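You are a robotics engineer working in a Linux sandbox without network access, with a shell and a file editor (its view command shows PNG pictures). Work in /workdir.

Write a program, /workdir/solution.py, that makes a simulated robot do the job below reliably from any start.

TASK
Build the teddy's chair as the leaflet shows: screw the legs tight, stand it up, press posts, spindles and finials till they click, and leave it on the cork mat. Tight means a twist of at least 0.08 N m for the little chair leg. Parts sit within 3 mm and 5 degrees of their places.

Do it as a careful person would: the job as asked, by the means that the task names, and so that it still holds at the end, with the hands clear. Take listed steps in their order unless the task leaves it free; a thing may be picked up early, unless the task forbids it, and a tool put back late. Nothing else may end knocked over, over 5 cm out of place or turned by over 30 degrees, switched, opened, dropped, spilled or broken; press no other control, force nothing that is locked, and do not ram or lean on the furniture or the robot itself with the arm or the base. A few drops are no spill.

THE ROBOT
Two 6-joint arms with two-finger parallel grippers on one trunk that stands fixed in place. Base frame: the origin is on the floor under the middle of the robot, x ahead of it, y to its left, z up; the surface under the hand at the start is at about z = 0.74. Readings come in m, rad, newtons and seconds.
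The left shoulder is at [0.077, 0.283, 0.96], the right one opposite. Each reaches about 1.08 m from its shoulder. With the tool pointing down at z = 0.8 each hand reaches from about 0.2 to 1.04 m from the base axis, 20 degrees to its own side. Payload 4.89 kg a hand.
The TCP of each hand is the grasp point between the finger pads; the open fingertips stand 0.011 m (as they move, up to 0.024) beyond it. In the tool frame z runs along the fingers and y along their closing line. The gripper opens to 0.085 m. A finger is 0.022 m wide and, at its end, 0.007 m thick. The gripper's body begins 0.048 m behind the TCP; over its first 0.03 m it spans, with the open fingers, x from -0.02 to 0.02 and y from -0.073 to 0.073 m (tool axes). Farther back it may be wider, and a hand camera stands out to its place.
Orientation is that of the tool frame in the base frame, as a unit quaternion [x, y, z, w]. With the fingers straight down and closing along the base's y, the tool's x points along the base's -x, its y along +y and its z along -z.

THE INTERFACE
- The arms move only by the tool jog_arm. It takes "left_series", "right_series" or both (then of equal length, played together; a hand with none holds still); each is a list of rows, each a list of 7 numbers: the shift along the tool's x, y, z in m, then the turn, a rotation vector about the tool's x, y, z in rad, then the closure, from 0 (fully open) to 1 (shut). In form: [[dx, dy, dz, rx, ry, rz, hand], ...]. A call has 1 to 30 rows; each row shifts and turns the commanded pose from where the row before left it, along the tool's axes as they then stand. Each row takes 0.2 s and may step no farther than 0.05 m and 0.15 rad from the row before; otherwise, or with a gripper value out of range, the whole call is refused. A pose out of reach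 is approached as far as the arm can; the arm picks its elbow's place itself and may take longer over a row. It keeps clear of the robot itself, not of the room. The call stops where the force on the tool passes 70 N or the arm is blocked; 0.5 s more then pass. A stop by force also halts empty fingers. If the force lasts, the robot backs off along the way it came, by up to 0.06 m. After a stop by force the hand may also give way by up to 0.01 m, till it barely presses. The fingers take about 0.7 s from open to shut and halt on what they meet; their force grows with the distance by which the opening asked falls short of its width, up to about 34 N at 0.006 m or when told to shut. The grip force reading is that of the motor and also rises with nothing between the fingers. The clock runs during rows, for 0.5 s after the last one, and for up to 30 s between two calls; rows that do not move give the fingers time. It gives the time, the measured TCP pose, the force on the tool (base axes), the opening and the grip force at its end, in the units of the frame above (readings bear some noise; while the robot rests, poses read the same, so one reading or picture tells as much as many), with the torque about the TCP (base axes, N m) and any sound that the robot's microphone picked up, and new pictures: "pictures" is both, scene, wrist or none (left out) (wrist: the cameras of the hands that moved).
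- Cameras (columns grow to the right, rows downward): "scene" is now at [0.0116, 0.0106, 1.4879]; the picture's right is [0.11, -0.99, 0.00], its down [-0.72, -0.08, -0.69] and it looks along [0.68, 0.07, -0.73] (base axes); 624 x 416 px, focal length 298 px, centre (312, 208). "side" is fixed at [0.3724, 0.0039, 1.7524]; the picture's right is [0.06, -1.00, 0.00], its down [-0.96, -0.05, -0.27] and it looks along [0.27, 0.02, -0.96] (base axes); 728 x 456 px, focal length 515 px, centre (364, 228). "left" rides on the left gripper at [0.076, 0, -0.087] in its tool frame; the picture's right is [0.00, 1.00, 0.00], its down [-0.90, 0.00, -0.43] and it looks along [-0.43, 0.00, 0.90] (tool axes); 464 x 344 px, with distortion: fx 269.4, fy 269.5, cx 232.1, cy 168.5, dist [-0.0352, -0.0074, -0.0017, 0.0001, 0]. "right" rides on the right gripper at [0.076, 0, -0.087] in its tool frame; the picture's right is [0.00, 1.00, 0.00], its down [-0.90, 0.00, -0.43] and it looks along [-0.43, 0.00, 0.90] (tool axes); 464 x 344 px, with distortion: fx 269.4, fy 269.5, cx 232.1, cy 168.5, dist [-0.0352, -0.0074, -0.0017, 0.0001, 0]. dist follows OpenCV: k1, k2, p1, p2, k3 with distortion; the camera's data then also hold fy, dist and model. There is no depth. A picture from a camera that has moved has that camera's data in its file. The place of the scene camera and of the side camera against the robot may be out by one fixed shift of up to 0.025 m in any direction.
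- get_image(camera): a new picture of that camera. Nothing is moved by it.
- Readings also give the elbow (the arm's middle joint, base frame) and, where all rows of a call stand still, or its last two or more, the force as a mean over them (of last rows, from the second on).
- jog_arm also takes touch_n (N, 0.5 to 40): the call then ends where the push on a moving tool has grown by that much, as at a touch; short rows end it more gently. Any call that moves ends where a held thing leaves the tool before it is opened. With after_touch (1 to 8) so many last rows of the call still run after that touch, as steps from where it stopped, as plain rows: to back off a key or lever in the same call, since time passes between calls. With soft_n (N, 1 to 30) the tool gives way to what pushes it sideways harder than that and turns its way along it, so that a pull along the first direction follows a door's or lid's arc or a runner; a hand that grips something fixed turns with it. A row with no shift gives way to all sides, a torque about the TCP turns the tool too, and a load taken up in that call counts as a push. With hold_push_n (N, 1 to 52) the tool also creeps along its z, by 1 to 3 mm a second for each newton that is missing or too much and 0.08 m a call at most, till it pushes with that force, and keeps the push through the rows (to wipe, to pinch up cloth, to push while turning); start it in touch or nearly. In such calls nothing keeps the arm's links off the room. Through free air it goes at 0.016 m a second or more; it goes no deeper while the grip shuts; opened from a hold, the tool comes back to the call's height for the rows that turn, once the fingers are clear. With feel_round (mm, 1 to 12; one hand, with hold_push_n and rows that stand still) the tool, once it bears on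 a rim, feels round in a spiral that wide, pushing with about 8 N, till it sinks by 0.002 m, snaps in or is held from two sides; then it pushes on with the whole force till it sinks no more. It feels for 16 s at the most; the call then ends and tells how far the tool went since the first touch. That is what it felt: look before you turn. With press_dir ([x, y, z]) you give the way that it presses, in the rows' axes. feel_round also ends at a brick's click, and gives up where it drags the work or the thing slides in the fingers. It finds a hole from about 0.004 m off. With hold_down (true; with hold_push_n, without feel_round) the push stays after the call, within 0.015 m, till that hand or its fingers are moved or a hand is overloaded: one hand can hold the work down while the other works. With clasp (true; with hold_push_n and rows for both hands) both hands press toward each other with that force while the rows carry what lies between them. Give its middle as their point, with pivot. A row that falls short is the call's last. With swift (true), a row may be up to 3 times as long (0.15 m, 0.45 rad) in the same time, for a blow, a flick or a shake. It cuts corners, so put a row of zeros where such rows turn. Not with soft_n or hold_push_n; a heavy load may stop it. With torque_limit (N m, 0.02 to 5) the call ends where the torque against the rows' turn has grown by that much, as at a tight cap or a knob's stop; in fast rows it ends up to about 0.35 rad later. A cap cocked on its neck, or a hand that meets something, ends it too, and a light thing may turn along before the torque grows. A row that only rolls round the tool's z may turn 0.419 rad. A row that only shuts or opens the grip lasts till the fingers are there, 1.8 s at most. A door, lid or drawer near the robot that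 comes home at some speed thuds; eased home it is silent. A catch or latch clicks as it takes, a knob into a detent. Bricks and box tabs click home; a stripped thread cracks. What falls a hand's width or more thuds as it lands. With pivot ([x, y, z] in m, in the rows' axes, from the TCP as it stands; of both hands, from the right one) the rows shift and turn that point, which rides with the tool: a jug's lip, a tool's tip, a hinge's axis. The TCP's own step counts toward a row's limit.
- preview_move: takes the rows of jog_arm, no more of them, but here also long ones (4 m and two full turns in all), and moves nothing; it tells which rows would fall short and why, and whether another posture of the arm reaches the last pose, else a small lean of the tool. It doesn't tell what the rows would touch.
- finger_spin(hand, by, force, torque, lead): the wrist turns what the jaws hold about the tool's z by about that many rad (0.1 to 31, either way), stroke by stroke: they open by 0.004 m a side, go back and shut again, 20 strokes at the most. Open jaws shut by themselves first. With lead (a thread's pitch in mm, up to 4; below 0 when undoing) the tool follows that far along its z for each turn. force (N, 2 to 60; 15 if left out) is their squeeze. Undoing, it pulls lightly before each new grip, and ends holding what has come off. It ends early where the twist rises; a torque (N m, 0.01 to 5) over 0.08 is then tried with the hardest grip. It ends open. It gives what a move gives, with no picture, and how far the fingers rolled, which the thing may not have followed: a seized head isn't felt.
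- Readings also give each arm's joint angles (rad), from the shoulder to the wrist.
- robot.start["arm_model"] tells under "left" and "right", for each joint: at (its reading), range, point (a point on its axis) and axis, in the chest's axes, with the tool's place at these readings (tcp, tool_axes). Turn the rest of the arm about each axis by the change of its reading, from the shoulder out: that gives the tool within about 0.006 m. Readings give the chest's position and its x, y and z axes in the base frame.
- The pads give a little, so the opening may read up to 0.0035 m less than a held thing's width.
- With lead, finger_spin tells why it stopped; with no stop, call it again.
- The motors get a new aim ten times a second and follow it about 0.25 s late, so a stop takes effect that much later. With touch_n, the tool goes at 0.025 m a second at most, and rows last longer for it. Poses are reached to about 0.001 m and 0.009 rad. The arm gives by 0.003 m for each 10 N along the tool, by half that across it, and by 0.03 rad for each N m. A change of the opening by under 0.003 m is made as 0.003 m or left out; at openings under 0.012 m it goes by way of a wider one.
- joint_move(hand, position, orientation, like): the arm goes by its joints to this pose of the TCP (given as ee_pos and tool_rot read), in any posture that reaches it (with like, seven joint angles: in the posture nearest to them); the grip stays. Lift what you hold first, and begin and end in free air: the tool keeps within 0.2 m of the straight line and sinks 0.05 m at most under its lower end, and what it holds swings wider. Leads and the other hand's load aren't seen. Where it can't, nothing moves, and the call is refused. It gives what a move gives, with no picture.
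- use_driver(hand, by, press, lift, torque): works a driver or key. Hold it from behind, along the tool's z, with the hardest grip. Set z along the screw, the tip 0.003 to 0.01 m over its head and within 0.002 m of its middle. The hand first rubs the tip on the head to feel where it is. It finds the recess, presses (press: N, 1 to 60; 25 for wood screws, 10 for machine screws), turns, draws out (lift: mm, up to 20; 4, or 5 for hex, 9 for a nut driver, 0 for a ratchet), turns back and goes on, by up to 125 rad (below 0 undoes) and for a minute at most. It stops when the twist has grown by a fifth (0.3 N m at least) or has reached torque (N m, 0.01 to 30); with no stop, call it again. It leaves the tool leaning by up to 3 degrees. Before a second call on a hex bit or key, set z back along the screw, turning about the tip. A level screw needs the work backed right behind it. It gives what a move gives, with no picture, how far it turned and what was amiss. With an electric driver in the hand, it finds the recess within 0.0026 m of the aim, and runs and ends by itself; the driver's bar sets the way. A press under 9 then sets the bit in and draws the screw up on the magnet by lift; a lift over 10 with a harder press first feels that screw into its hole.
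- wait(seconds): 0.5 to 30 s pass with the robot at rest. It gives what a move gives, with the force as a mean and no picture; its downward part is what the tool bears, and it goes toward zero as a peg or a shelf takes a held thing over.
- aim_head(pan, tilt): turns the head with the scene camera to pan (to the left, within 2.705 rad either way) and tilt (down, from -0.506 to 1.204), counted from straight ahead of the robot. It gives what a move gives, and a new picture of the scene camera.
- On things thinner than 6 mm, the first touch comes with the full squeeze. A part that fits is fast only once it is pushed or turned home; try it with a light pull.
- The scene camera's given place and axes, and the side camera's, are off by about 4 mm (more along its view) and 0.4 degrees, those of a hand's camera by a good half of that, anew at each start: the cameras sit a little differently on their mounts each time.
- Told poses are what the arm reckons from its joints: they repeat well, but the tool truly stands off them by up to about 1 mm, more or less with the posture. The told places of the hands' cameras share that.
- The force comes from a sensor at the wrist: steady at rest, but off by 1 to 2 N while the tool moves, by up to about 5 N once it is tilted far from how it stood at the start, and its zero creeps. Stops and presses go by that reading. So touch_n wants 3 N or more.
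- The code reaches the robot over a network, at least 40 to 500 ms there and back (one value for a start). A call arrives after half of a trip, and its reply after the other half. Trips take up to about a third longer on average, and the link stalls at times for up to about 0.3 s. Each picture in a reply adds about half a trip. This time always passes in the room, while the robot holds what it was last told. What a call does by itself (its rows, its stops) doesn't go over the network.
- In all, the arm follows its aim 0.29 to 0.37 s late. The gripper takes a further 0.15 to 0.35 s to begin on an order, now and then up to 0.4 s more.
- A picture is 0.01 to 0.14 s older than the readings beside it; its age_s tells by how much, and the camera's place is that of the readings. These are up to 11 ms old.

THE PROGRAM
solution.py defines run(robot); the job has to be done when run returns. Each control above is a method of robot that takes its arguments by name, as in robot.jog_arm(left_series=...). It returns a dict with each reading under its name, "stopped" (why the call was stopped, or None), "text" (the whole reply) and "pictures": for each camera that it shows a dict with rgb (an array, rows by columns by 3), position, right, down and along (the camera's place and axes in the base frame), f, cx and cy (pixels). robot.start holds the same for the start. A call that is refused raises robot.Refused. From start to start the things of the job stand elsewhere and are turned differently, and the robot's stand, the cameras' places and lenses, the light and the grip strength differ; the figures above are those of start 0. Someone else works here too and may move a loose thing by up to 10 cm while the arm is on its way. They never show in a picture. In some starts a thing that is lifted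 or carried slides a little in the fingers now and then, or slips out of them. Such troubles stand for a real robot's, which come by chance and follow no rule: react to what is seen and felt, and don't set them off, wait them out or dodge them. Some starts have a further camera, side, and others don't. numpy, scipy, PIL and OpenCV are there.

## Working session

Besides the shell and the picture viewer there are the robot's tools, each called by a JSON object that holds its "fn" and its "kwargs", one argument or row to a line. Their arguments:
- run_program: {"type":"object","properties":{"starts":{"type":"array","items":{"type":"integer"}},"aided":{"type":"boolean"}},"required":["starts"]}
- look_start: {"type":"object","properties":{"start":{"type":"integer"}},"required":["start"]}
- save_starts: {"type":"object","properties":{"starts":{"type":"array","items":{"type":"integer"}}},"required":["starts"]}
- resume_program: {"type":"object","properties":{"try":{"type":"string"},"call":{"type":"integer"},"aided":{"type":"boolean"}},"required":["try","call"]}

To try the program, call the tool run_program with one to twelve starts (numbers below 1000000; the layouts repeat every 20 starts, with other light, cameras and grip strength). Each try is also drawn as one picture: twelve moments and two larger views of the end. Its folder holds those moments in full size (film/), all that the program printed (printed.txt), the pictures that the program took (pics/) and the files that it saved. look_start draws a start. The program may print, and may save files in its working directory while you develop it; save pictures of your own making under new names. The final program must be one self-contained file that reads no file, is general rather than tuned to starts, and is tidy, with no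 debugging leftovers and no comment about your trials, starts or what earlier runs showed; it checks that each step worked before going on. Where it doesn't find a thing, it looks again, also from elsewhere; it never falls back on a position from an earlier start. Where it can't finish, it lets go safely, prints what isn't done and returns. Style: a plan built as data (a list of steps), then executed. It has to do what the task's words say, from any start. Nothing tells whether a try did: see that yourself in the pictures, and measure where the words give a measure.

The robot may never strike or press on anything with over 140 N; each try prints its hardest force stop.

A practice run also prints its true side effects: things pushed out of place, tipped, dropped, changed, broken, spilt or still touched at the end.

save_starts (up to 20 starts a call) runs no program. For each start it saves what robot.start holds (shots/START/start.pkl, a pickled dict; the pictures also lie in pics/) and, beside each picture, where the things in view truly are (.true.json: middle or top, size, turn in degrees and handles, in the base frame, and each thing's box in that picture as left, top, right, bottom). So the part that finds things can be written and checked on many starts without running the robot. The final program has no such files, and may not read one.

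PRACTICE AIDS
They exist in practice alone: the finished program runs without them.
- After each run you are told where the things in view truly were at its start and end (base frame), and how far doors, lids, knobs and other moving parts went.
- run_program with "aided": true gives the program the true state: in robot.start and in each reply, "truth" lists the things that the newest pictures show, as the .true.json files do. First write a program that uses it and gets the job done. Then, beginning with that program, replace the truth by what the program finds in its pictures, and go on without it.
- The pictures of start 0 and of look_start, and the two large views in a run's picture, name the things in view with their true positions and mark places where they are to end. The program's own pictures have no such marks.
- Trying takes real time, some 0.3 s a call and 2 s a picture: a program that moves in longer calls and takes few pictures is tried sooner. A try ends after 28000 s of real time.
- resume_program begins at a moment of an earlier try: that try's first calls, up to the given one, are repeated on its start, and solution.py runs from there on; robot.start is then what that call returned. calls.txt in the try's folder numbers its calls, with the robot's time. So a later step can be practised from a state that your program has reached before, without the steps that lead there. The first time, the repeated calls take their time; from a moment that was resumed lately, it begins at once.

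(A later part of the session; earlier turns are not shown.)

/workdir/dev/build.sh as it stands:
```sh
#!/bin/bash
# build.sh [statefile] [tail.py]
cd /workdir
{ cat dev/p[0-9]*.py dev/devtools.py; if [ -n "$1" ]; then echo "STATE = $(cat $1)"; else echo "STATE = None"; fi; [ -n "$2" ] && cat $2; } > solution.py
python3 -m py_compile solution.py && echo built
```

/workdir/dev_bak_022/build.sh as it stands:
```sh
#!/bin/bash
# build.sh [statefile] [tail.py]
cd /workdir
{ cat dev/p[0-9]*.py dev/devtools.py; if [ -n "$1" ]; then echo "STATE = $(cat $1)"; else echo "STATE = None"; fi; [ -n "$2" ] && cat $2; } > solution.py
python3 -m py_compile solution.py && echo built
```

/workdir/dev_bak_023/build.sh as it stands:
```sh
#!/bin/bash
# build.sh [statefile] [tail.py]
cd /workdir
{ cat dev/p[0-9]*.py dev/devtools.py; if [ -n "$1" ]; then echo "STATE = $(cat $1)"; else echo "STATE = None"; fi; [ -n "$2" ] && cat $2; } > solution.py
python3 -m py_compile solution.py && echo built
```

```bash
cd /workdir && cat dev/p7_fitting.py dev/p8_job.py
```

```text
# ---------------------------------------------------------------- fitting a part

STROKE, SLOW_STROKE = 2.8, 1.3
THREAD_TURN, FREE_TURN, THREAD_DEPTH = 25.1, 24.3, 4 * MM
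TIGHT_TWIST = 0.13
SNAP_DEPTH = 2 * MM


class Fitter(Handler):
    """Puts parts on the chair."""

    def tool_at_home(self, part):
        return self.seat @ part.home @ self.arms[part.hand].held.inverse()

    def follow_load(self, arm, view):
        """Sees how the part now sits in the fingers."""
        kind, frame = arm.load.kind, view.tool @ arm.held
        if kind is LEG:
            fit = fit_outline([view], Model.of(LEG_COLLAR_SHAPE), frame, SHIFT, (2.5, 1.5, 1))
            log("collar", fit.share, (fit.frame.origin - frame.origin) / MM)
            frame = fit.frame if fit.share > 0.5 else frame
        elif not kind.round:
            model = Model.of(kind.shape)
            frame, _ = search_outline([view], model, [frame], grid(24 * MM, 0, 0, step=MM) @ frame.axes.T)
            fit = fit_outline([view], model, frame, (0, 1, 4, 5), (3, 1.5, 1))
            log("held", round(fit.share, 2), fit.shares, arm.held.origin / MM, (view.tool @ arm.held).local(fit.frame.origin) / MM, fit.frame.angle_to(frame))
            check(fit.share > 0.45, f"the {kind.name} does not sit well in the hand")
            if kind is ARMREST:
                frame = fit_outline([view], Model.of(kind.shape, groups=slice(2, 4)), fit.frame, SHIFT, (1, 0.8)).frame
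            else:
                slide = (view.tool @ arm.held).local(fit.frame.origin) * [1, 0, 0]
                frame = view.tool @ arm.held @ Frame(slide * (abs(slide[0]) > 1.5 * MM))
        arm.held = view.tool.inverse() @ frame
        truth(arm)

    def bring(self, part):
        """Holds the part a little over its place, with both freshly seen; gives the force in free air."""
        arm, kind = self.arms[part.hand], part.kind
        for _ in range(2):
            self.carry(arm, arm.within_reach(self.tool_at_home(part).raised(kind.lead + kind.slack)))
            view = arm.look()
            if self.follow_seat(arm, view):
                break
        else:
            raise Trouble("the seat is not seen well enough")
        self.follow_load(arm, view)
        free, above = arm.reading("force")[2], self.tool_at_home(part).raised(kind.lead + 5 * MM)
        arm.move(arm.within_reach(above.raised(kind.slack - 8 * MM)), pace=0.02)
        if not arm.creep_to(above, touch=4, pace=2.5 * MM):
            arm.settle(above, arm.held.origin, 0.35 * MM if kind is LEG else 0.6 * MM, tries=8)
        return free

    def set_in(self, part, rest):
        """Brings the part and lowers it until it rests about so high over its place, or clicks."""
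        arm, clicks = self.arms[part.hand], self.body.clicks
        free = self.bring(part)
        home = self.tool_at_home(part).origin[2]

        def is_in():
            return self.body.clicks > clicks or touched and arm.tool.origin[2] < home + rest + 2.5 * MM

        touched = arm.reading("force")[2] > free + 4 or arm.lower_to(home - 3 * MM)
        log("touch", touched, (arm.tool.origin - self.tool_at_home(part).origin) / MM)
        if touched and not is_in() and arm.tool.origin[2] < home + part.kind.lead + 3 * MM:
            arm.play([arm.row()] * 6, hold_push_n=8, feel_round=3)
            log("felt", (arm.tool.origin - self.tool_at_home(part).origin) / MM)
        if not is_in():
            if part.kind.round:
                self.gauge(part)
            raise Trouble(f"the {part.kind.name} did not go in")
        return free

    def gauge(self, part):
        """Touches down beside the part's place, to feel how far it sticks out of the fingers."""
        arm = self.arms[part.hand]
        place = self.seat @ part.home
        inward = self.seat.axes @ unit(part.home.origin * ([0, -1, 0] if part.kind is FINIAL else [-1, -1, 0]))
        arm.slide(UP * (part.kind.lead + 6 * MM), 6 * MM)
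        arm.slide(inward * 16 * MM, 6 * MM)
        if arm.lower_to(self.tool_at_home(part).origin[2] - 12 * MM):
            slide = arm.tool(arm.held.origin)[2] + part.kind.shape.bottom - place.origin[2]
            log("gauge", slide / MM)
            if abs(slide) > 1.5 * MM:
                arm.held = arm.held.raised(slide)

    def take_by_leg(self, arm, leg, yaw):
        """Grips a leg of the upturned chair, with the tool so turned against the seat."""
        grip = Frame(leg.home(LEG.grip.origin), pointing_down(yaw))
        arm.aim_opening(45 * MM)
        view = self.look_from(arm, arm.within_reach((self.seat @ grip).raised(85 * MM)))
        check(self.follow_seat(arm, view), "the seat has moved")
        arm.move((self.seat @ grip).raised(70 * MM), pace=0.025)
        check(not arm.creep_to(self.seat @ grip, touch=6), "something is in the way of a leg")
        arm.settle(self.seat @ grip)
        return abs(arm.grip(0) - LEG.width) < 2.5 * MM

    def screw_in(self, part):
        """Turns a leg in, stroke by stroke and the last of it slowly, until the twist stops the hand."""
        self.fetch(part)
        arm = self.arms[part.hand]
        if part.fitted:
            held = self.take_by_leg(arm, part, 0)
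        else:
            self.set_in(part, THREAD_DEPTH)
            part.fitted, part.turned, arm.load, held = True, 0.0, None, True
        home = self.seat @ part.home @ LEG.grip
        for _ in range(10):
            if not held:
                part.stray, part.fitted, part.lost = self.frame_of(part), False, True
                raise Trouble("a leg did not stay in its hole")
            start = arm.roll
            fast = np.clip(FREE_TURN - part.turned, 0, abs(STROKE - start))
            slow = min(abs(STROKE - start) - fast, SLOW_STROKE)
            stopped = arm.play(arm.rolling(fast) + arm.rolling(slow, 0.08), hold_push_n=9,
                               torque_limit=TIGHT_TWIST)["stopped"]
            part.turned += arm.roll - start
            log("turned", round(part.turned, 2), (arm.tool.origin - home.origin) / MM, arm.reading("ft_torque"), stopped)
            if stopped and arm.tool.origin[2] < home.origin[2] + 2 * MM:
                if part.turned > FREE_TURN + 0.5 or not fast:
                    return self.let_go(arm, part)
                part.turned = max(part.turned, FREE_TURN)
            arm.grip(30 * MM)
            arm.play([arm.row()] + arm.rolling(-STROKE - arm.roll))
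            rise = THREAD_DEPTH * max(0, 1 - part.turned / THREAD_TURN)
            arm.settle(Frame(home.origin + UP * rise, pointing_down(arm.tool.yaw)))
            held = abs(arm.grip(0) - LEG.width) < 2.5 * MM
        raise Trouble("a leg did not come tight")

    def press_in(self, part):
        """Presses the part until it clicks: by the grip, then with shut fingers on its top."""
        self.fetch(part)
        arm, clicks = self.arms[part.hand], self.body.clicks
        if not part.fitted:
            free = self.set_in(part, SNAP_DEPTH)
            self.press(arm, (13, 21), clicks, free)
            part.fitted = True
            self.let_go(arm, part)
        if self.body.clicks == clicks:
            top = part.home @ part.kind.grip.at_height(part.kind.shape.top + FINGER_REACH)
            arm.aim_opening(40 * MM)
            view = self.look_from(arm, arm.within_reach((self.seat @ top).raised(16 * MM)))
            check(self.follow_seat(arm, view), "the chair has moved")
            top = self.seat @ top
            arm.grip(0)
            arm.move(top.raised(8 * MM))
            arm.settle(top.raised(8 * MM))
            free = arm.reading("force")[2]
            if not arm.lower_to(top.origin[2] - 4 * MM):
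                part.stray, part.fitted, part.lost = self.frame_of(part), False, True
                raise Trouble(f"the {part.kind.name} is not in its place")
            self.press(arm, (25, 33, 42, 52), clicks, free)
            arm.slide(UP * 20 * MM, 10 * MM)
        check(self.body.clicks > clicks, f"the {part.kind.name} did not click")

    def press(self, arm, forces, clicks, free):
        for force in forces:
            if self.body.clicks > clicks:
                break
            arm.push(force)
            log("push", force, arm.tool.origin / MM, arm.reading("force"))
        arm.ease_off(free)

    def thread_on(self, part):
        """Lowers an armrest over its back post, aiming through its hole, and onto its arm post."""
        self.fetch(part)
        if part.fitted:
            return
        arm = self.arms[part.hand]
        self.bring(part)
        post = self.seat @ part.home @ Frame(BIG_HOLE - UP * ARMREST_HEIGHT)

        def over(height, aside=(0, 0)):
            return post @ Frame([*aside, height] - BIG_HOLE) @ arm.held.inverse()

        def height():
            return post.local(arm.tool(hole))[2]

        hole = arm.held(BIG_HOLE)
        arm.lower_to(over(140 * MM).origin[2], touch=3)
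        view = arm.look()
        self.follow_load(arm, view)
        hole = arm.held(BIG_HOLE)
        peg = Model.of(POST_HEAD_SHAPE, [(ARMREST_SHAPE, view.tool @ arm.held)])
        fit = fit_outline([view], peg, post, SHIFT, (1.5, 1, 0.8))
        log("peg", round(fit.share, 2), post.local(fit.frame.origin) / MM)
        if fit.share > 0.6 and post.distance_to(fit.frame) < 1.5 * MM:
            post = fit.frame
        arm.lower_to(over(RAIL_HEIGHT + 3 * MM).origin[2], touch=3)
        angles = np.radians(np.arange(0, 360, 60))
        for aside in [(0, 0), (0, 0), *0.6 * MM * np.c_[np.cos(angles), np.sin(angles)]]:
            arm.settle(over(RAIL_HEIGHT + 2.5 * MM, aside), hole, 0.25 * MM, tries=10)
            free, blocked = arm.upward_force(), False
            while height() > RAIL_HEIGHT - 2.5 * MM and not blocked:
                blocked = arm.upward_force(0.8 * MM) - free > 1.2
                trace("step", post.local(arm.tool(hole)) / MM)
            log("thread", post.local(arm.tool(hole)) / MM, blocked)
            if not blocked:
                break
            arm.slide(UP * 2.5 * MM, 3 * MM)
        check(not blocked, "an armrest does not pass over its post")
        for _ in range(3):
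            arm.lower_to(over(ARMREST_HEIGHT - 3 * MM).origin[2], touch=3, pace=2 * MM)
            log("down", post.local(arm.tool(hole)) / MM, arm.reading("force")[2] - free)
            if height() < ARMREST_HEIGHT + 2 * MM:
                break
        check(height() < ARMREST_HEIGHT + 2 * MM, "an armrest did not go down onto its posts")
        self.press(arm, (8,), self.body.clicks, free)
        part.fitted = True
        self.let_go(arm, part)

    def lay_on(self, part):
        """Sets the top rail onto the posts and spindles."""
        self.fetch(part)
        if part.fitted:
            return
        arm = self.arms[part.hand]
        free = self.set_in(part, 0.0)
        self.press(arm, (10,), self.body.clicks, free)
        part.fitted = True
        self.let_go(arm, part)


# ---------------------------------------------------------------- moving the whole chair

ELBOW_UP = [0.0, 0.0, 0.0, 1.8, 1.8, 1.57, 0.0]
HAND_LEVEL = [0.0, 0.0, 0.0, 2.0, 0.4, -1.57, 1.57]
LEVEL_STATION = np.array([0.55, 0.35, PARKING_HEIGHT])
SEAT_EDGE = mm(45, 0, -9)


class Job(Fitter):
    """Moves and turns the chair, looks it over, and puts things right after trouble."""

    def draw_near(self):
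        """Brings the seat nearer where the left arm could not work at all of its holes."""
        arm, place = self.left, self.seat
        far = min(self.parts[:4], key=lambda leg: arm.spare_reach(place(leg.home.origin)))
        hover = place @ far.home @ LEG.grip.raised(LEG.lead + 25 * MM)
        shift = arm.within_reach(hover, 12 * MM).origin - hover.origin
        if np.linalg.norm(shift) < 3 * MM:
            return
        check(self.take_by_leg(arm, self.parts[0], 40), "the hand did not get a good hold of a leg")
        self.carry_chair(arm, self.seat.shifted(shift), 8 * MM)
        self.release_chair(arm)

    def standing_place(self):
        """Where on the mat both arms reach the standing chair, its back toward the robot."""
        shifts = grid(60 * MM, 60 * MM, 0, step=5 * MM)
        places = []
        for yaw in range(145, 190, 5):
            chair = Frame.level(self.mat.origin + UP * (LEG_SHAPE.top + SEAT_THICKNESS), yaw)
            spare = np.min([self.arms[part.hand].spare_reach(
                chair(part.home.origin) + UP * (part.kind.hold + part.kind.lead + 22 * MM) + shifts)
                for part in self.parts[4:]], axis=0)
            merit = self.border(chair, shifts) + 3 * np.minimum(spare - 14 * MM, 0) - abs(yaw - 165) * 0.2 * MM
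            places.append((merit.max(), chair.shifted(shifts[np.argmax(merit)])))
        return max(places, key=lambda place: place[0])[1]

    def lift_by_leg(self, hanging):
        """The right hand takes the upturned chair by a front leg and brings it to this frame."""
        arm, options = self.right, []
        for leg, side, change in itertools.product(self.parts[0:3:2], (90, -90), (0, -360)):
            yaw = np.degrees(np.arctan2(*leg.home.origin[1::-1])) + side
            change += (hanging.yaw - self.seat.yaw) % 360
            grip = Frame(leg.home(LEG.grip.origin), pointing_down(yaw))
            start, end = (arm.posture(seat @ grip) for seat in (self.seat, hanging))
            twists = start.twist, start.twist + change + wrap(end.twist - start.twist - change)
            options.append((np.abs(twists).max() + 180 * (min(start.spare, end.spare) < 10 * MM), leg, yaw, change))
        worst, leg, yaw, change = min(options, key=lambda option: option[0])
        log("hang", worst, yaw, change)
        check(self.take_by_leg(arm, leg, yaw), "the hand did not get a good hold of a leg")
        self.left.swing_to(Frame(LEVEL_STATION, pointing_down(-20, 90) @ turn("z", 90)), HAND_LEVEL)
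        self.lift_chair(arm, 30 * MM)
        start = self.seat.at_height(hanging.origin[2])
        arm.move(*[Frame.level(start.origin + share * (hanging.origin - start.origin), start.yaw + share * change)
                   @ arm.held.inverse() for share in np.linspace(0, 1, 7)], pace=0.025)

    def stand_up(self):
        """The right hand lifts the chair by a leg; the left takes the seat's edge and turns it over."""
        left, right = self.left, self.right
        if not self.standing:
            chair = self.place = self.standing_place()
            hanging = chair.at_height(0.88)
            self.lift_by_leg(hanging)
            edge = Frame(hanging(SEAT_EDGE), pointing_down(chair.yaw - 180, 90) @ turn("z", 90))
            left.aim_opening(60 * MM)
            left.move(edge.backed(0.1).at_height(PARKING_HEIGHT), edge.backed(0.1))
            left.look(); truth()
            check(not right.is_empty, "the right hand lost the chair")
            left.move(edge, pace=0.02)
            check(abs(left.grip(0) - SEAT_THICKNESS) < 2.5 * MM, "the left hand did not get hold of the seat")
            log("grip", left.opening, left.reading("force"), right.reading("force")); truth()
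            left.has_chair, left.held, right.has_chair = True, edge.inverse() @ hanging @ OTHER_FACE, False
            right.grip(45 * MM)
            right.back_off(80 * MM)
            self.park(right)
            left.move(edge.at_height(0.93), pace=0.02)
            left.play([left.row(spin=(0, 0, np.pi / 20))] * 20)
            log("rolled", left.opening); truth()
            above = (chair @ left.held.inverse()).raised(10 * MM)
            left.move(above, pace=0.02)
            left.settle(above, tolerance=MM)
            self.standing = True
            self.lower_chair(left, chair)
            self.release_chair(left)
            self.swing_upright(left)
        self.find_seat(right)

    def swing_upright(self, arm):
        """Brings the level hand back to its usual posture."""
        rolled = 90 * np.sign(arm.tool.axes[2, 1] * (pointing_down(0, 90) @ turn("z", 90))[2, 1])
        arm.move(arm.tool.at_height(max(PARKING_HEIGHT, self.skyline() + 0.1)),
                 Frame(LEVEL_STATION, pointing_down(-20, 90) @ turn("z", rolled)))
        arm.swing_to(Frame([0.5, 0.5, PARKING_HEIGHT], pointing_down()), ELBOW_UP)

    def inspect(self):
        """Sees that the chair stands in its place on the mat, and takes the hands clear."""
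        self.find_seat(self.left)
        if not self.is_in_place():
            self.put_chair_back()
            self.find_seat(self.left)
        self.park(self.left)
        truth()
        check(self.border(self.seat)[0] > 0, "the chair does not stand on the mat")

    def recover(self):
        """Takes stock after trouble and gets the hands clear; a chair held at rest stays held."""
        for arm in sorted(self.arms.values(), key=lambda arm: bool(arm.load or arm.has_chair)):
            arm.rest()
            arm.misses += 1
            if arm.load and arm.is_empty:
                arm.load.stray, arm.load.lost, arm.load = self.frame_of(arm.load), True, None
            if arm.has_chair:
                chair = arm.tool @ arm.held
                if self.standing and not arm.is_empty and arm.tool.tilt > 170 and chair.distance_to(self.seat) < 8 * MM:
                    continue
                self.seat = Frame.level(chair.origin, chair.yaw).at_height(self.seat.origin[2])
                if not arm.is_empty:
                    arm.lower_to(TABLE, pace=3 * MM)
                arm.has_chair = False
            self.withdraw(arm)

    def withdraw(self, arm):
        if not arm.load and arm.closure > 0.99:
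            arm.grip(arm.opening + 14 * MM)
        if abs(arm.tool.tilt - 90) < 20:
            arm.back_off(90 * MM)
            self.swing_upright(arm)
        elif not arm.load and arm.tool.tilt < 170:
            arm.back_off(70 * MM)
        if self.seat and self.clear_height(arm) > arm.tool.origin[2]:
            arm.move(arm.tool.raised(20 * MM), arm.within_reach(arm.tool.at_height(self.clear_height(arm))), pace=0.015)

    def stand_down(self):
        """Puts down whatever the hands have, and takes them clear."""
        for arm in self.arms.values():
            if arm.load:
                self.lay_aside(arm)
        if self.chair_holder():
            self.put_chair_back()
        for arm in self.arms.values():
            self.park(arm)


# ---------------------------------------------------------------- the plan

Step = namedtuple("Step", "name action arguments")
ATTEMPTS = 10


def make_plan(job):
    ways = {LEG: ("screw in", job.screw_in), ARMREST: ("put on", job.thread_on), RAIL: ("put on", job.lay_on)}
    fitting = []
    for number, part in enumerate(job.parts, 1):
        verb, action = ways.get(part.kind, ("press in", job.press_in))
        fitting.append(Step(f"{verb} part {number} ({part.kind.name})", action, (part,)))
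    return [
        Step("find the mat and the trays", job.survey, ()),
        Step("set up the right camera", job.calibrate, ("right",)),
        Step("find the right tray", job.find_tray, ("right",)),
        Step("set up the left camera", job.calibrate, ("left",)),
        Step("find the left tray", job.find_tray, ("left",)),
        fitting[0],
        Step("bring the seat within reach", job.draw_near, ()),
        *fitting[1:4],
        Step("stand the chair up", job.stand_up, ()),
        *fitting[4:],
        Step("look the chair over", job.inspect, ()),
    ]


def carry_out(job, step, troubled=False):
    """Tries the step until it has worked; tells whether it did."""
    for arm in job.arms.values():
        arm.dead_ends = []
    for _ in range(ATTEMPTS):
        try:
            if troubled:
                job.recover()
            step.action(*step.arguments)
            return True
        except Trouble as trouble:
            troubled = True
            print(f"{step.name}: {trouble}")
            log("TROUBLE"); truth(wide=True)
    return False


def run(robot):
    job = Job(robot)
    plan = make_plan(job)
    start = restore(job)
    for index, step in enumerate(plan):
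        if index < start: continue
        DEV["index"] = index
        log("STEP", index, step.name)
        if not carry_out(job, step):
            carry_out(job, Step("let go", job.stand_down, ()), troubled=True)
            print("Not done:", "; ".join(step.name for step in plan[index:]))
            return
        checkpoint(index + 1)
        if index >= DEV.get("last", 99): return
    print("The chair is built and stands on the mat.")
```

```bash
cd /workdir && cat dev/devtools.py; cat tmp/tail.py; cat tmp/cov.py; cat tmp/dbg1.py; cat dev/off.py
```

```text
import pickle, time
np.set_printoptions(precision=2, suppress=True, linewidth=250, legacy="1.25")
DEV = {"job": None, "calls": 0, "truth": [], "t0": time.time()}
_print = print
def note(*a): _print(*a, file=open("log.txt", "a"))
def print(*a, **k):
    _print(*a, **k)
    if not k: note(*a)
def log(*a):
    j = DEV["job"]
    note(f"#{DEV['calls']} t={j.body.readings['time_s']}", *a)
def trace(*a):
    print(f"#{DEV['calls']}", *a, file=open("trace.txt", "a"))
def _c(t): return np.array(t.get("centre", t.get("top")))
def truth(arm=None, wide=False):
    j = DEV["job"]
    if "truth" not in j.body.robot.start: return
    if arm is not None:
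        f = arm.tool @ arm.held; sh = arm.load.kind.shape
        c = f([0, 0, (sh.top + sh.bottom + (8 * MM if arm.load.kind is RAIL else 0)) / 2])
        near = [t for t in DEV["truth"] if np.linalg.norm(_c(t) - c) < 0.04 and t["name"].split()[-1] == arm.load.kind.name.split()[-1]]
        seat = [t for t in DEV["truth"] if "seat" in t["name"]]
        note("    TRUEHELD", [((_c(t) - c) @ arm.tool.axes / MM, t.get("tilt")) for t in near], "seat", [((_c(t) - j.seat.origin) / MM, round(wrap(t["yaw"] + 90 - j.seat.yaw, 180), 1), t.get("tilt")) for t in seat])
        return
    r = j.body.do("get_image", camera="scene")
    c = j.seat.origin
    note("    TRUE", [(t["name"].split()[-1], [int(round(v*1000)) for v in _c(t)], t["yaw"], t.get("tilt")) for t in r["truth"] if wide or (np.hypot(*(_c(t)-c)[:2]) < 0.15 and (j.parts[-1].fitted or t["name"].split()[-1] in ("seat", "mat")))])
_do = Body.do
def _counted(self, control, **kw):
    DEV["calls"] += 1
    r = _do(self, control, **kw)
    if r.get("truth"): DEV["truth"] = r["truth"]
    for l in r["text"].split("\n"):
        if any(w in l.lower() for w in ("sound", "click", "thud", "crack", "heard", "slid", "left the")): log("TEXT", l[:200])
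    return r
Body.do = _counted
_look = Arm.look
def _saved(self, *a, **k):
    v = _look(self, *a, **k)
    pickle.dump({"side": self.side, "picture": self.body.readings["pictures"][self.side], "tool": (self.tool.origin, self.tool.axes), "mount": (self.mount.origin, self.mount.axes), "opening": self.opening, "truth": DEV["truth"], "tag": DEV.get("tag"), "state": _state()}, open(f"v{DEV['calls']:04d}.pkl", "wb"))
    return v
Arm.look = _saved
def _plain(x):
    if isinstance(x, Frame): return ("F", x.origin.tolist(), x.axes.tolist())
    if isinstance(x, np.ndarray): return ("A", x.tolist())
    if isinstance(x, Part): return ("P", DEV["job"].parts.index(x))
    if isinstance(x, dict): return {k: _plain(v) for k, v in x.items()}
    if isinstance(x, list): return [_plain(v) for v in x]
    if isinstance(x, (np.floating, np.integer, np.bool_)): return x.item()
    return x
def _back(x):
    if isinstance(x, tuple) and x and x[0] == "F": return Frame(x[1], x[2])
    if isinstance(x, tuple) and x and x[0] == "A": return np.array(x[1])
    if isinstance(x, tuple) and x and x[0] == "P": return DEV["job"].parts[x[1]]
    if isinstance(x, dict): return {k: _back(v) for k, v in x.items()}
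    if isinstance(x, list): return [_back(v) for v in x]
    return x
def _true_of(part, near=None):
    j = DEV["job"]
    word = {"short post": "arm post"}.get(part.kind.name, part.kind.name)
    T = [t for t in DEV["truth"] if word in t["name"]]
    others = [j.frame_of(p)(p.kind.shape.centre) for p in j.parts if p.kind is part.kind and p is not part]
    return [t for t in T if all(np.linalg.norm(_c(t) - o) > 0.012 for o in others)]
def true_part(part, frame):
    if "truth" not in DEV["job"].body.robot.start: return
    if frame is None:
        DEV["job"].body.do("get_image", camera="scene")
        T = _true_of(part) or DEV.get("seen", {}).get(part.kind.name, [])
        if T: note("    TRUELOST", DEV["job"].parts.index(part), T[0])
        return
    c = frame(part.kind.shape.centre + UP * 4 * MM * (part.kind is RAIL))
    note("    TRUEPART", [((_c(t) - c) / MM, t["yaw"], t.get("tilt")) for t in _true_of(part) if np.linalg.norm(_c(t) - c) < 0.05], "mine", c / MM, frame.axes @ part.kind.lengthwise, round(frame.tilt))
_suspects, _about = Finder.suspects, Finder.look_about
def _tagged_suspects(self, part):
    DEV["hunting"], DEV["seen"] = part, {}
    try: return _suspects(self, part)
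    finally: DEV["hunting"] = None
def _tagged_about(self, arm, place):
    part = DEV.get("hunting")
    DEV["tag"] = ("wide", self.parts.index(part)) if part else None
    try:
        v = _about(self, arm, place)
        if part and _true_of(part): DEV["seen"][part.kind.name] = _true_of(part)
        return v
    finally: DEV["tag"] = None
Finder.suspects, Finder.look_about = _tagged_suspects, _tagged_about
_carry, _move = Bench.carry, Arm.move
def _carrying(self, arm, target):
    DEV["carrying"] = arm
    try: _carry(self, arm, target)
    finally: DEV["carrying"] = None
def _dropping(self, *stops, **kw):
    """DEV["drops"]: part index -> share of the way to the chair at which the hand lets go"""
    j = DEV["job"]; k = j.parts.index(self.load) if self.load else None
    if DEV.get("carrying") is not self or k not in DEV.get("drops", {}): return _move(self, *stops, **kw)
    share = DEV["drops"].pop(k)
    stops = [self.tool, *stops]
    rows = sum((self.rows(a, b) for a, b in zip(stops, stops[1:])), [])
    n = min(len(rows), int(share * (len(rows) + 1)))
    opened = 1 - (self.opening + 0.012) / 0.085
    rows = (rows + [self.row()] * 4)[:n + 4]
    rows = rows[:max(n - 1, 0)] + [r[:6] + [opened] for r in rows[max(n - 1, 0):]]
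    log("INJECT", k, share, n)
    if len(rows) > 30: self.body.do("jog_arm", **{self.side + "_series": rows[:-20]}); rows = rows[-20:]
    self.body.do("jog_arm", **{self.side + "_series": rows})
    self.body.do("jog_arm", **{self.side + "_series": [self.row()[:6] + [opened]] * 4})
    self.body.do("jog_arm", **{self.side + "_series": [self.row()]})
    raise Trouble("DEV drop")
Bench.carry, Arm.move = _carrying, _dropping
_pick, _grip, _hold = Handler.pick, Arm.grip, Arm.take_hold
def _sliding_pick(self, part):
    """DEV["slides"]: part index -> mm by which the hand takes the rod too high"""
    DEV["slide"] = DEV.get("slides", {}).pop(self.parts.index(part), 0) * MM
    try: _pick(self, part)
    finally: DEV["slide"] = 0
def _sliding_grip(self, opening):
    if DEV.get("slide") and opening == 0:
        self.slide(UP * DEV["slide"], 0.01); log("INJECT slide", DEV["slide"])
        _grip(self, 0); return next(p for p in DEV["job"].parts if not p.fitted).kind.width
    return _grip(self, opening)
def _sliding_hold(self, part, frame, grip):
    _hold(self, part, frame.raised(DEV.get("slide", 0)), grip)
Handler.pick, Arm.grip, Arm.take_hold = _sliding_pick, _sliding_grip, _sliding_hold
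def _fields(o, skip): return {k: _plain(v) for k, v in vars(o).items() if k not in skip}
def _state():
    j = DEV["job"]
    return {"job": _fields(j, ("body", "left", "right", "arms", "parts")), "left": _fields(j.left, ("body",)), "right": _fields(j.right, ("body",)),
            "parts": [_fields(p, ("kind", "slot", "home", "tray")) for p in j.parts]}
def _load(job, state):
    DEV["job"] = job
    for o, d in [(job, state["job"]), (job.left, state["left"]), (job.right, state["right"]), *zip(job.parts, state["parts"])]:
        for k, v in d.items(): setattr(o, k, _back(v))
def checkpoint(index):
    open(f"state_{DEV['calls']:04d}.txt", "w").write(repr((DEV["calls"], index, _state())))
def restore(job):
    DEV["job"] = job
    if "setup" in DEV: DEV["setup"](job)
    if STATE is None: return 0
    DEV["calls"], index, state = STATE
    _load(job, state)
    if job.standing and job.place is None: job.place = job.seat
    return index
def _setup(job):
    import zlib
    seed = zlib.crc32(np.asarray(job.body.robot.start["pictures"]["scene"]["rgb"]).tobytes()) + 2
    rng = np.random.default_rng(seed)
    ks = [rng.integers(0, 4), rng.integers(4, 13), rng.integers(13, 16)]
    DEV["drops"] = {int(k): float(rng.uniform(0.05, 0.95)) for k in ks}
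    k = int(rng.choice([k for k in (0, 1, 2, 3, 4, 5, 6, 7, 10, 11, 12) if k not in ks]))
    DEV["slides"] = {k: float(rng.uniform(5, 20 if k in (6, 7) else 36))}
    note("DROPS", DEV["drops"], "SLIDES", DEV["slides"])
DEV["setup"] = _setup
exec(open('/workdir/dev/off.py').read())
def log(*a): L.append(a)
L=[]
_idx={}
def state_for(rn,k):
    """the job as it stood when part k was about to be picked"""
    if rn not in _idx:
        _idx[rn]={}
        for f in sorted(glob.glob(f'/workdir/runs/{rn}/v*.pkl')):
            d=pickle.load(open(f,'rb')); st=d['state']
            nf=sum(p['fitted'] for p in st['parts'])
            if st['job']['standing']==(nf>=4) and st['job']['seat'] and not st['left']['has_chair'] and not st['right']['has_chair']: _idx[rn][nf]=int(f[-8:-4])
    if k not in _idx[rn]: return None
    j=J(rn,_idx[rn][k])
    for a in j.arms.values(): a.load=None; a.dead_ends=[]
    for p in j.parts: p.stray=None; p.lost=False
    return j
def rest_pose(j,k,rng,where):
    part=j.parts[k]; kind=part.kind
    solids=[j.seat_solid(),*j.solids([part]),*j.floors(),*j.backdrop()]
    r=kind.shape.half[0] if kind.round else kind.shape.half[2] if kind is ARMREST else 9*MM
    if kind.round: r=(r+kind.girth)/2
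    for _ in range(500):
        a=rng.uniform(0,2*np.pi); d=np.array([np.cos(a),np.sin(a),0])
        if where=='seat': c=j.seat(mm(rng.uniform(-65,65),rng.uniform(-70,70),0))
        else:
            s=rng.uniform(0,1.1); c=(1-s)*j.frame_of(part).origin+s*j.seat(part.home.origin)+rng.normal(0,0.07,3)
            c[2]=TABLE
            for sh,f in j.floors()[1:]:
                if sh.distance(f.local([c[0],c[1],f.origin[2]-MM]))<0: c[2]=f.origin[2]
        c=c+UP*(r+0.3*MM)
        up=kind is FINIAL and rng.random()<0.5
        def frame(c):
            if up: return Frame(c-UP*r)
            f=kind.along(c,d)
            return f@kind.spun('x',90) if kind is RAIL else f
        def ok(c):
            line=c+np.outer(np.linspace(-1,1,25)*(kind.length/2-r),UP if up else d)+(UP*(kind.length/2-r) if up else 0)
            return clearance(solids,line)>=r and c[0]>0.5
        if not ok(c): continue
        if kind.round and rng.random()<0.5:
            side=np.cross(UP,d)
            for n in range(40 if where=='seat' else 80):
                if not ok(c+side*2*MM): break
                c2=c+side*2*MM
                if clearance(solids,c2-UP*r)>1*MM and clearance(solids,c2-UP*r)<9*MM: c2=c2-UP*(clearance(solids,c2-UP*r)-0.3*MM)*0
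                c=c2
            if where=='seat' and j.seat_solid()[0].distance(j.seat.local(c-UP*(r+2*MM)))>-MM: continue
            if clearance(solids,c)>r+6*MM: continue
        return frame(c)
def cases(n,seed,wheres,ks):
    rng=np.random.default_rng(seed); runs=['023_start%d'%s for s in (21,22,23,25,27,28,32)]
    while n:
        rn=rng.choice(runs); k=int(rng.choice(ks)); where=rng.choice(wheres)
        j=state_for(rn,k)
        if j is None: continue
        f=rest_pose(j,k,rng,where)
        if f is None: continue
        n-=1
        yield rn,k,where,j,f
if __name__=='__main__':
    n,seed=int(sys.argv[1]),int(sys.argv[2]); wheres=sys.argv[3].split(','); ks=eval(sys.argv[4])
    for i,(rn,k,where,j,f) in enumerate(cases(n,seed,wheres,ks)):
        part=j.parts[k]; kind=part.kind; t0=time.time(); part.stray=f
        g=j.plan_grasp(part,f)
        c=j.seat.local(f(kind.shape.centre))/MM; d=(f.axes@kind.lengthwise)@j.seat.axes
        print(i,rn[-2:],k,kind.name,where,'seat-local',c.round(),d.round(2),'world',(f(kind.shape.centre)/MM).round()[:2],f'{time.time()-t0:.0f}s',
              f'OK cost {g.cost:.1f} lean {180-(f@g.grip).tilt:.0f} wd {np.linalg.norm(g.withdrawal)/MM:.0f}' if g else 'NONE',flush=True)
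exec(open('/workdir/tmp/cov.py').read().split("if __name__")[0])
from collections import Counter
def why(rn,k,c,d):
    j=state_for(rn,k); part=j.parts[k]; kind=part.kind
    frame=kind.along(j.seat(mm(*c)),j.seat.axes@unit(np.array(d,float))); part.stray=frame
    line=frame(kind.line()); centre=line.mean(0); lengthwise=frame.axes@kind.lengthwise
    floors,obstacles=j.floors(),j.obstacles(centre,[part])+j.backdrop(); floors.append(obstacles.pop(0))
    for dist in (0,40,-40,80,-80,120,-120,160,-160):
        path=np.linspace(0,1,9)[:,None]*(dist*MM*lengthwise+HOP); sweep=line+np.r_[path[1:],path[-1]+COLUMN][:,None]
        print(dist,round(clearance(obstacles,sweep)/MM,1),end='; ')
    print(); n=Counter()
    for cost,grip,width in grips_on(kind,frame):
        tool=frame@grip; o=width+12*MM
        for arm in j.free_arms():
            r='reach' if not arm.reaches(tool) else 'floor' if arm.room(floors,tool,o)<0 else 'obst' if arm.room(obstacles,tool,o)<0 else 'ok'
            n[r]+=1
            if r=='ok' and n[r]<4: print('  ok',arm.side,round(cost,1),j.seat.local(tool.origin)/MM,tool.axes[:,2]@j.seat.axes)
    print(n)
why('023_start25',10,(-17,41,6),(0.91,-0.42,0))
why('023_start27',10,(5,38,6),(0.98,0.21,0))
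why('023_start21',12,(-6,12,6),(0.05,1,0))
why('023_start25',12,(16,27,6),(-0.98,-0.19,0))
# offline helpers
import os,sys,glob,pickle,time
sys.path.insert(0,'/workdir/dev')
exec(''.join(open(f).read() for f in sorted(glob.glob('/workdir/dev/p[1-3]*.py'))))
from vis import sheet, load, load0
np.set_printoptions(precision=2, suppress=True, linewidth=220)
def log(*a): print(*a)
MOUNT0={'left':Frame(CAMERA_PLACE+mm(-0.08,-0.63,0.09),CAMERA_AXES@Rotation.from_rotvec(np.radians([.22,.11,.24])).as_matrix()),
        'right':Frame(CAMERA_PLACE+mm(.32,-.57,-1.5),CAMERA_AXES@Rotation.from_rotvec(np.radians([.14,.26,-.02])).as_matrix())}
def V(run,n,mount0=False):
    d=pickle.load(open(glob.glob(f'/workdir/runs/{run}/v{int(n):04d}.pkl')[0],'rb'))
    v=View(d['picture'],Frame(*d['tool']),MOUNT0[d['side']] if mount0 else Frame(*d['mount']),d['opening']); v.side=d['side']; v.n=n
    return v
def V0(f):
    p=load0('/workdir/runs/'+f); return View(p)
def draw(view,items,sc=3,box=None,flip=None):
    im=cv2.resize(np.clip(view.rgb[...,::-1],0,255).astype(np.uint8),None,fx=sc,fy=sc,interpolation=cv2.INTER_CUBIC)
    allp=[]
    for model,frame,*col in items:
        for e in model.outline(frame,view.camera.origin):
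            P=frame(e.points); px=(view.project(P)+0.5)*sc-0.5; allp.append(px)
            for q,s in zip(px,view.shows(P)):
                cv2.circle(im,(int(q[0]*16),int(q[1]*16)),14,(col[0] if col else (0,255,0)) if s else (0,0,255),-1,cv2.LINE_AA,4)
    if box=='auto':
        a=np.concatenate(allp); lo=np.maximum(a.min(0)-40,0).astype(int); hi=(a.max(0)+40).astype(int); im=im[lo[1]:hi[1],lo[0]:hi[0]]
    if flip or (flip is None and view.tool is not None): im=im[::-1,::-1]
    return np.ascontiguousarray(im)

def ortho(v,f,xr,yr,res=0.3,z=0):
    x,y=np.meshgrid(np.arange(*xr,res),np.arange(yr[1],yr[0],-res)); P=f(np.stack([x,y,0*x+z],-1)*MM)
    im=np.clip(v.colours(P)[...,::-1],0,255).astype(np.uint8).copy(); ov=im.copy()
    for g in range(int(np.ceil(xr[0]/10))*10,xr[1],10): u=int((g-xr[0])/res); cv2.line(ov,(u,0),(u,im.shape[0]),(255,255,0)); cv2.putText(im,str(g),(u-8,10),0,.3,(255,255,255))
    for g in range(int(np.ceil(yr[0]/10))*10,yr[1],10): u=int((yr[1]-g)/res); cv2.line(ov,(0,u),(im.shape[1],u),(255,255,0)); cv2.putText(im,str(g),(0,u+3),0,.3,(255,255,255))
    return cv2.addWeighted(im,.85,ov,.15,0)

def M(shape,*blinds): return Model([(shape,Frame())],blinds)
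def at(h): return Frame([h[0],h[1],0])
def D(run,n): return pickle.load(open(glob.glob(f'/workdir/runs/{run}/v{int(n):04d}.pkl')[0],'rb'))
def F(x): return Frame(x[1],x[2])
def printed(run): return open((glob.glob(f'/workdir/runs/{run}/log.txt')+glob.glob(f'/workdir/runs/{run}/printed.txt'))[0]).read().split('\n')
def J(run,n):
    """a Job with the state saved in a view, for offline planning"""
    g=globals(); exec(''.join(open(f).read() for f in sorted(glob.glob('/workdir/dev/p[4-9]*.py'))),g)
    d=D(run,n)
    class R: pass
    r=R(); r.start={'time_s':0}
    for s,sg in (('left',1),('right',-1)):
        r.start.update({s+'_gripper_width':0.085,s+'_ee_pos':[0.5,0.5*sg,1.08],s+'_tool_rot':[0,1,0,0]})
    j=Job(r)
    def back(x):
        if isinstance(x,tuple) and x and x[0]=='F': return Frame(x[1],x[2])
        if isinstance(x,tuple) and x and x[0]=='A': return np.array(x[1])
        if isinstance(x,tuple) and x and x[0]=='P': return j.parts[x[1]]
        if isinstance(x,dict): return {k:back(v) for k,v in x.items()}
        return x
    st=d['state']
    for o,dd in [(j,st['job']),(j.left,st['left']),(j.right,st['right']),*zip(j.parts,st['parts'])]:
        for k,v in dd.items(): setattr(o,k,back(v))
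    if j.leaflet is None and os.path.exists('/workdir/tmp/leaflets.pkl'):
        x=pickle.load(open('/workdir/tmp/leaflets.pkl','rb')).get(run)
        if x: j.leaflet=Frame(*x)
    return j
def true_part(*a): pass
def trace(*a): pass
```

```bash
cd /workdir && bash dev/build.sh "" && python3 dev/lint.py | head -20
```

```text
built
unknown attributes set()
```

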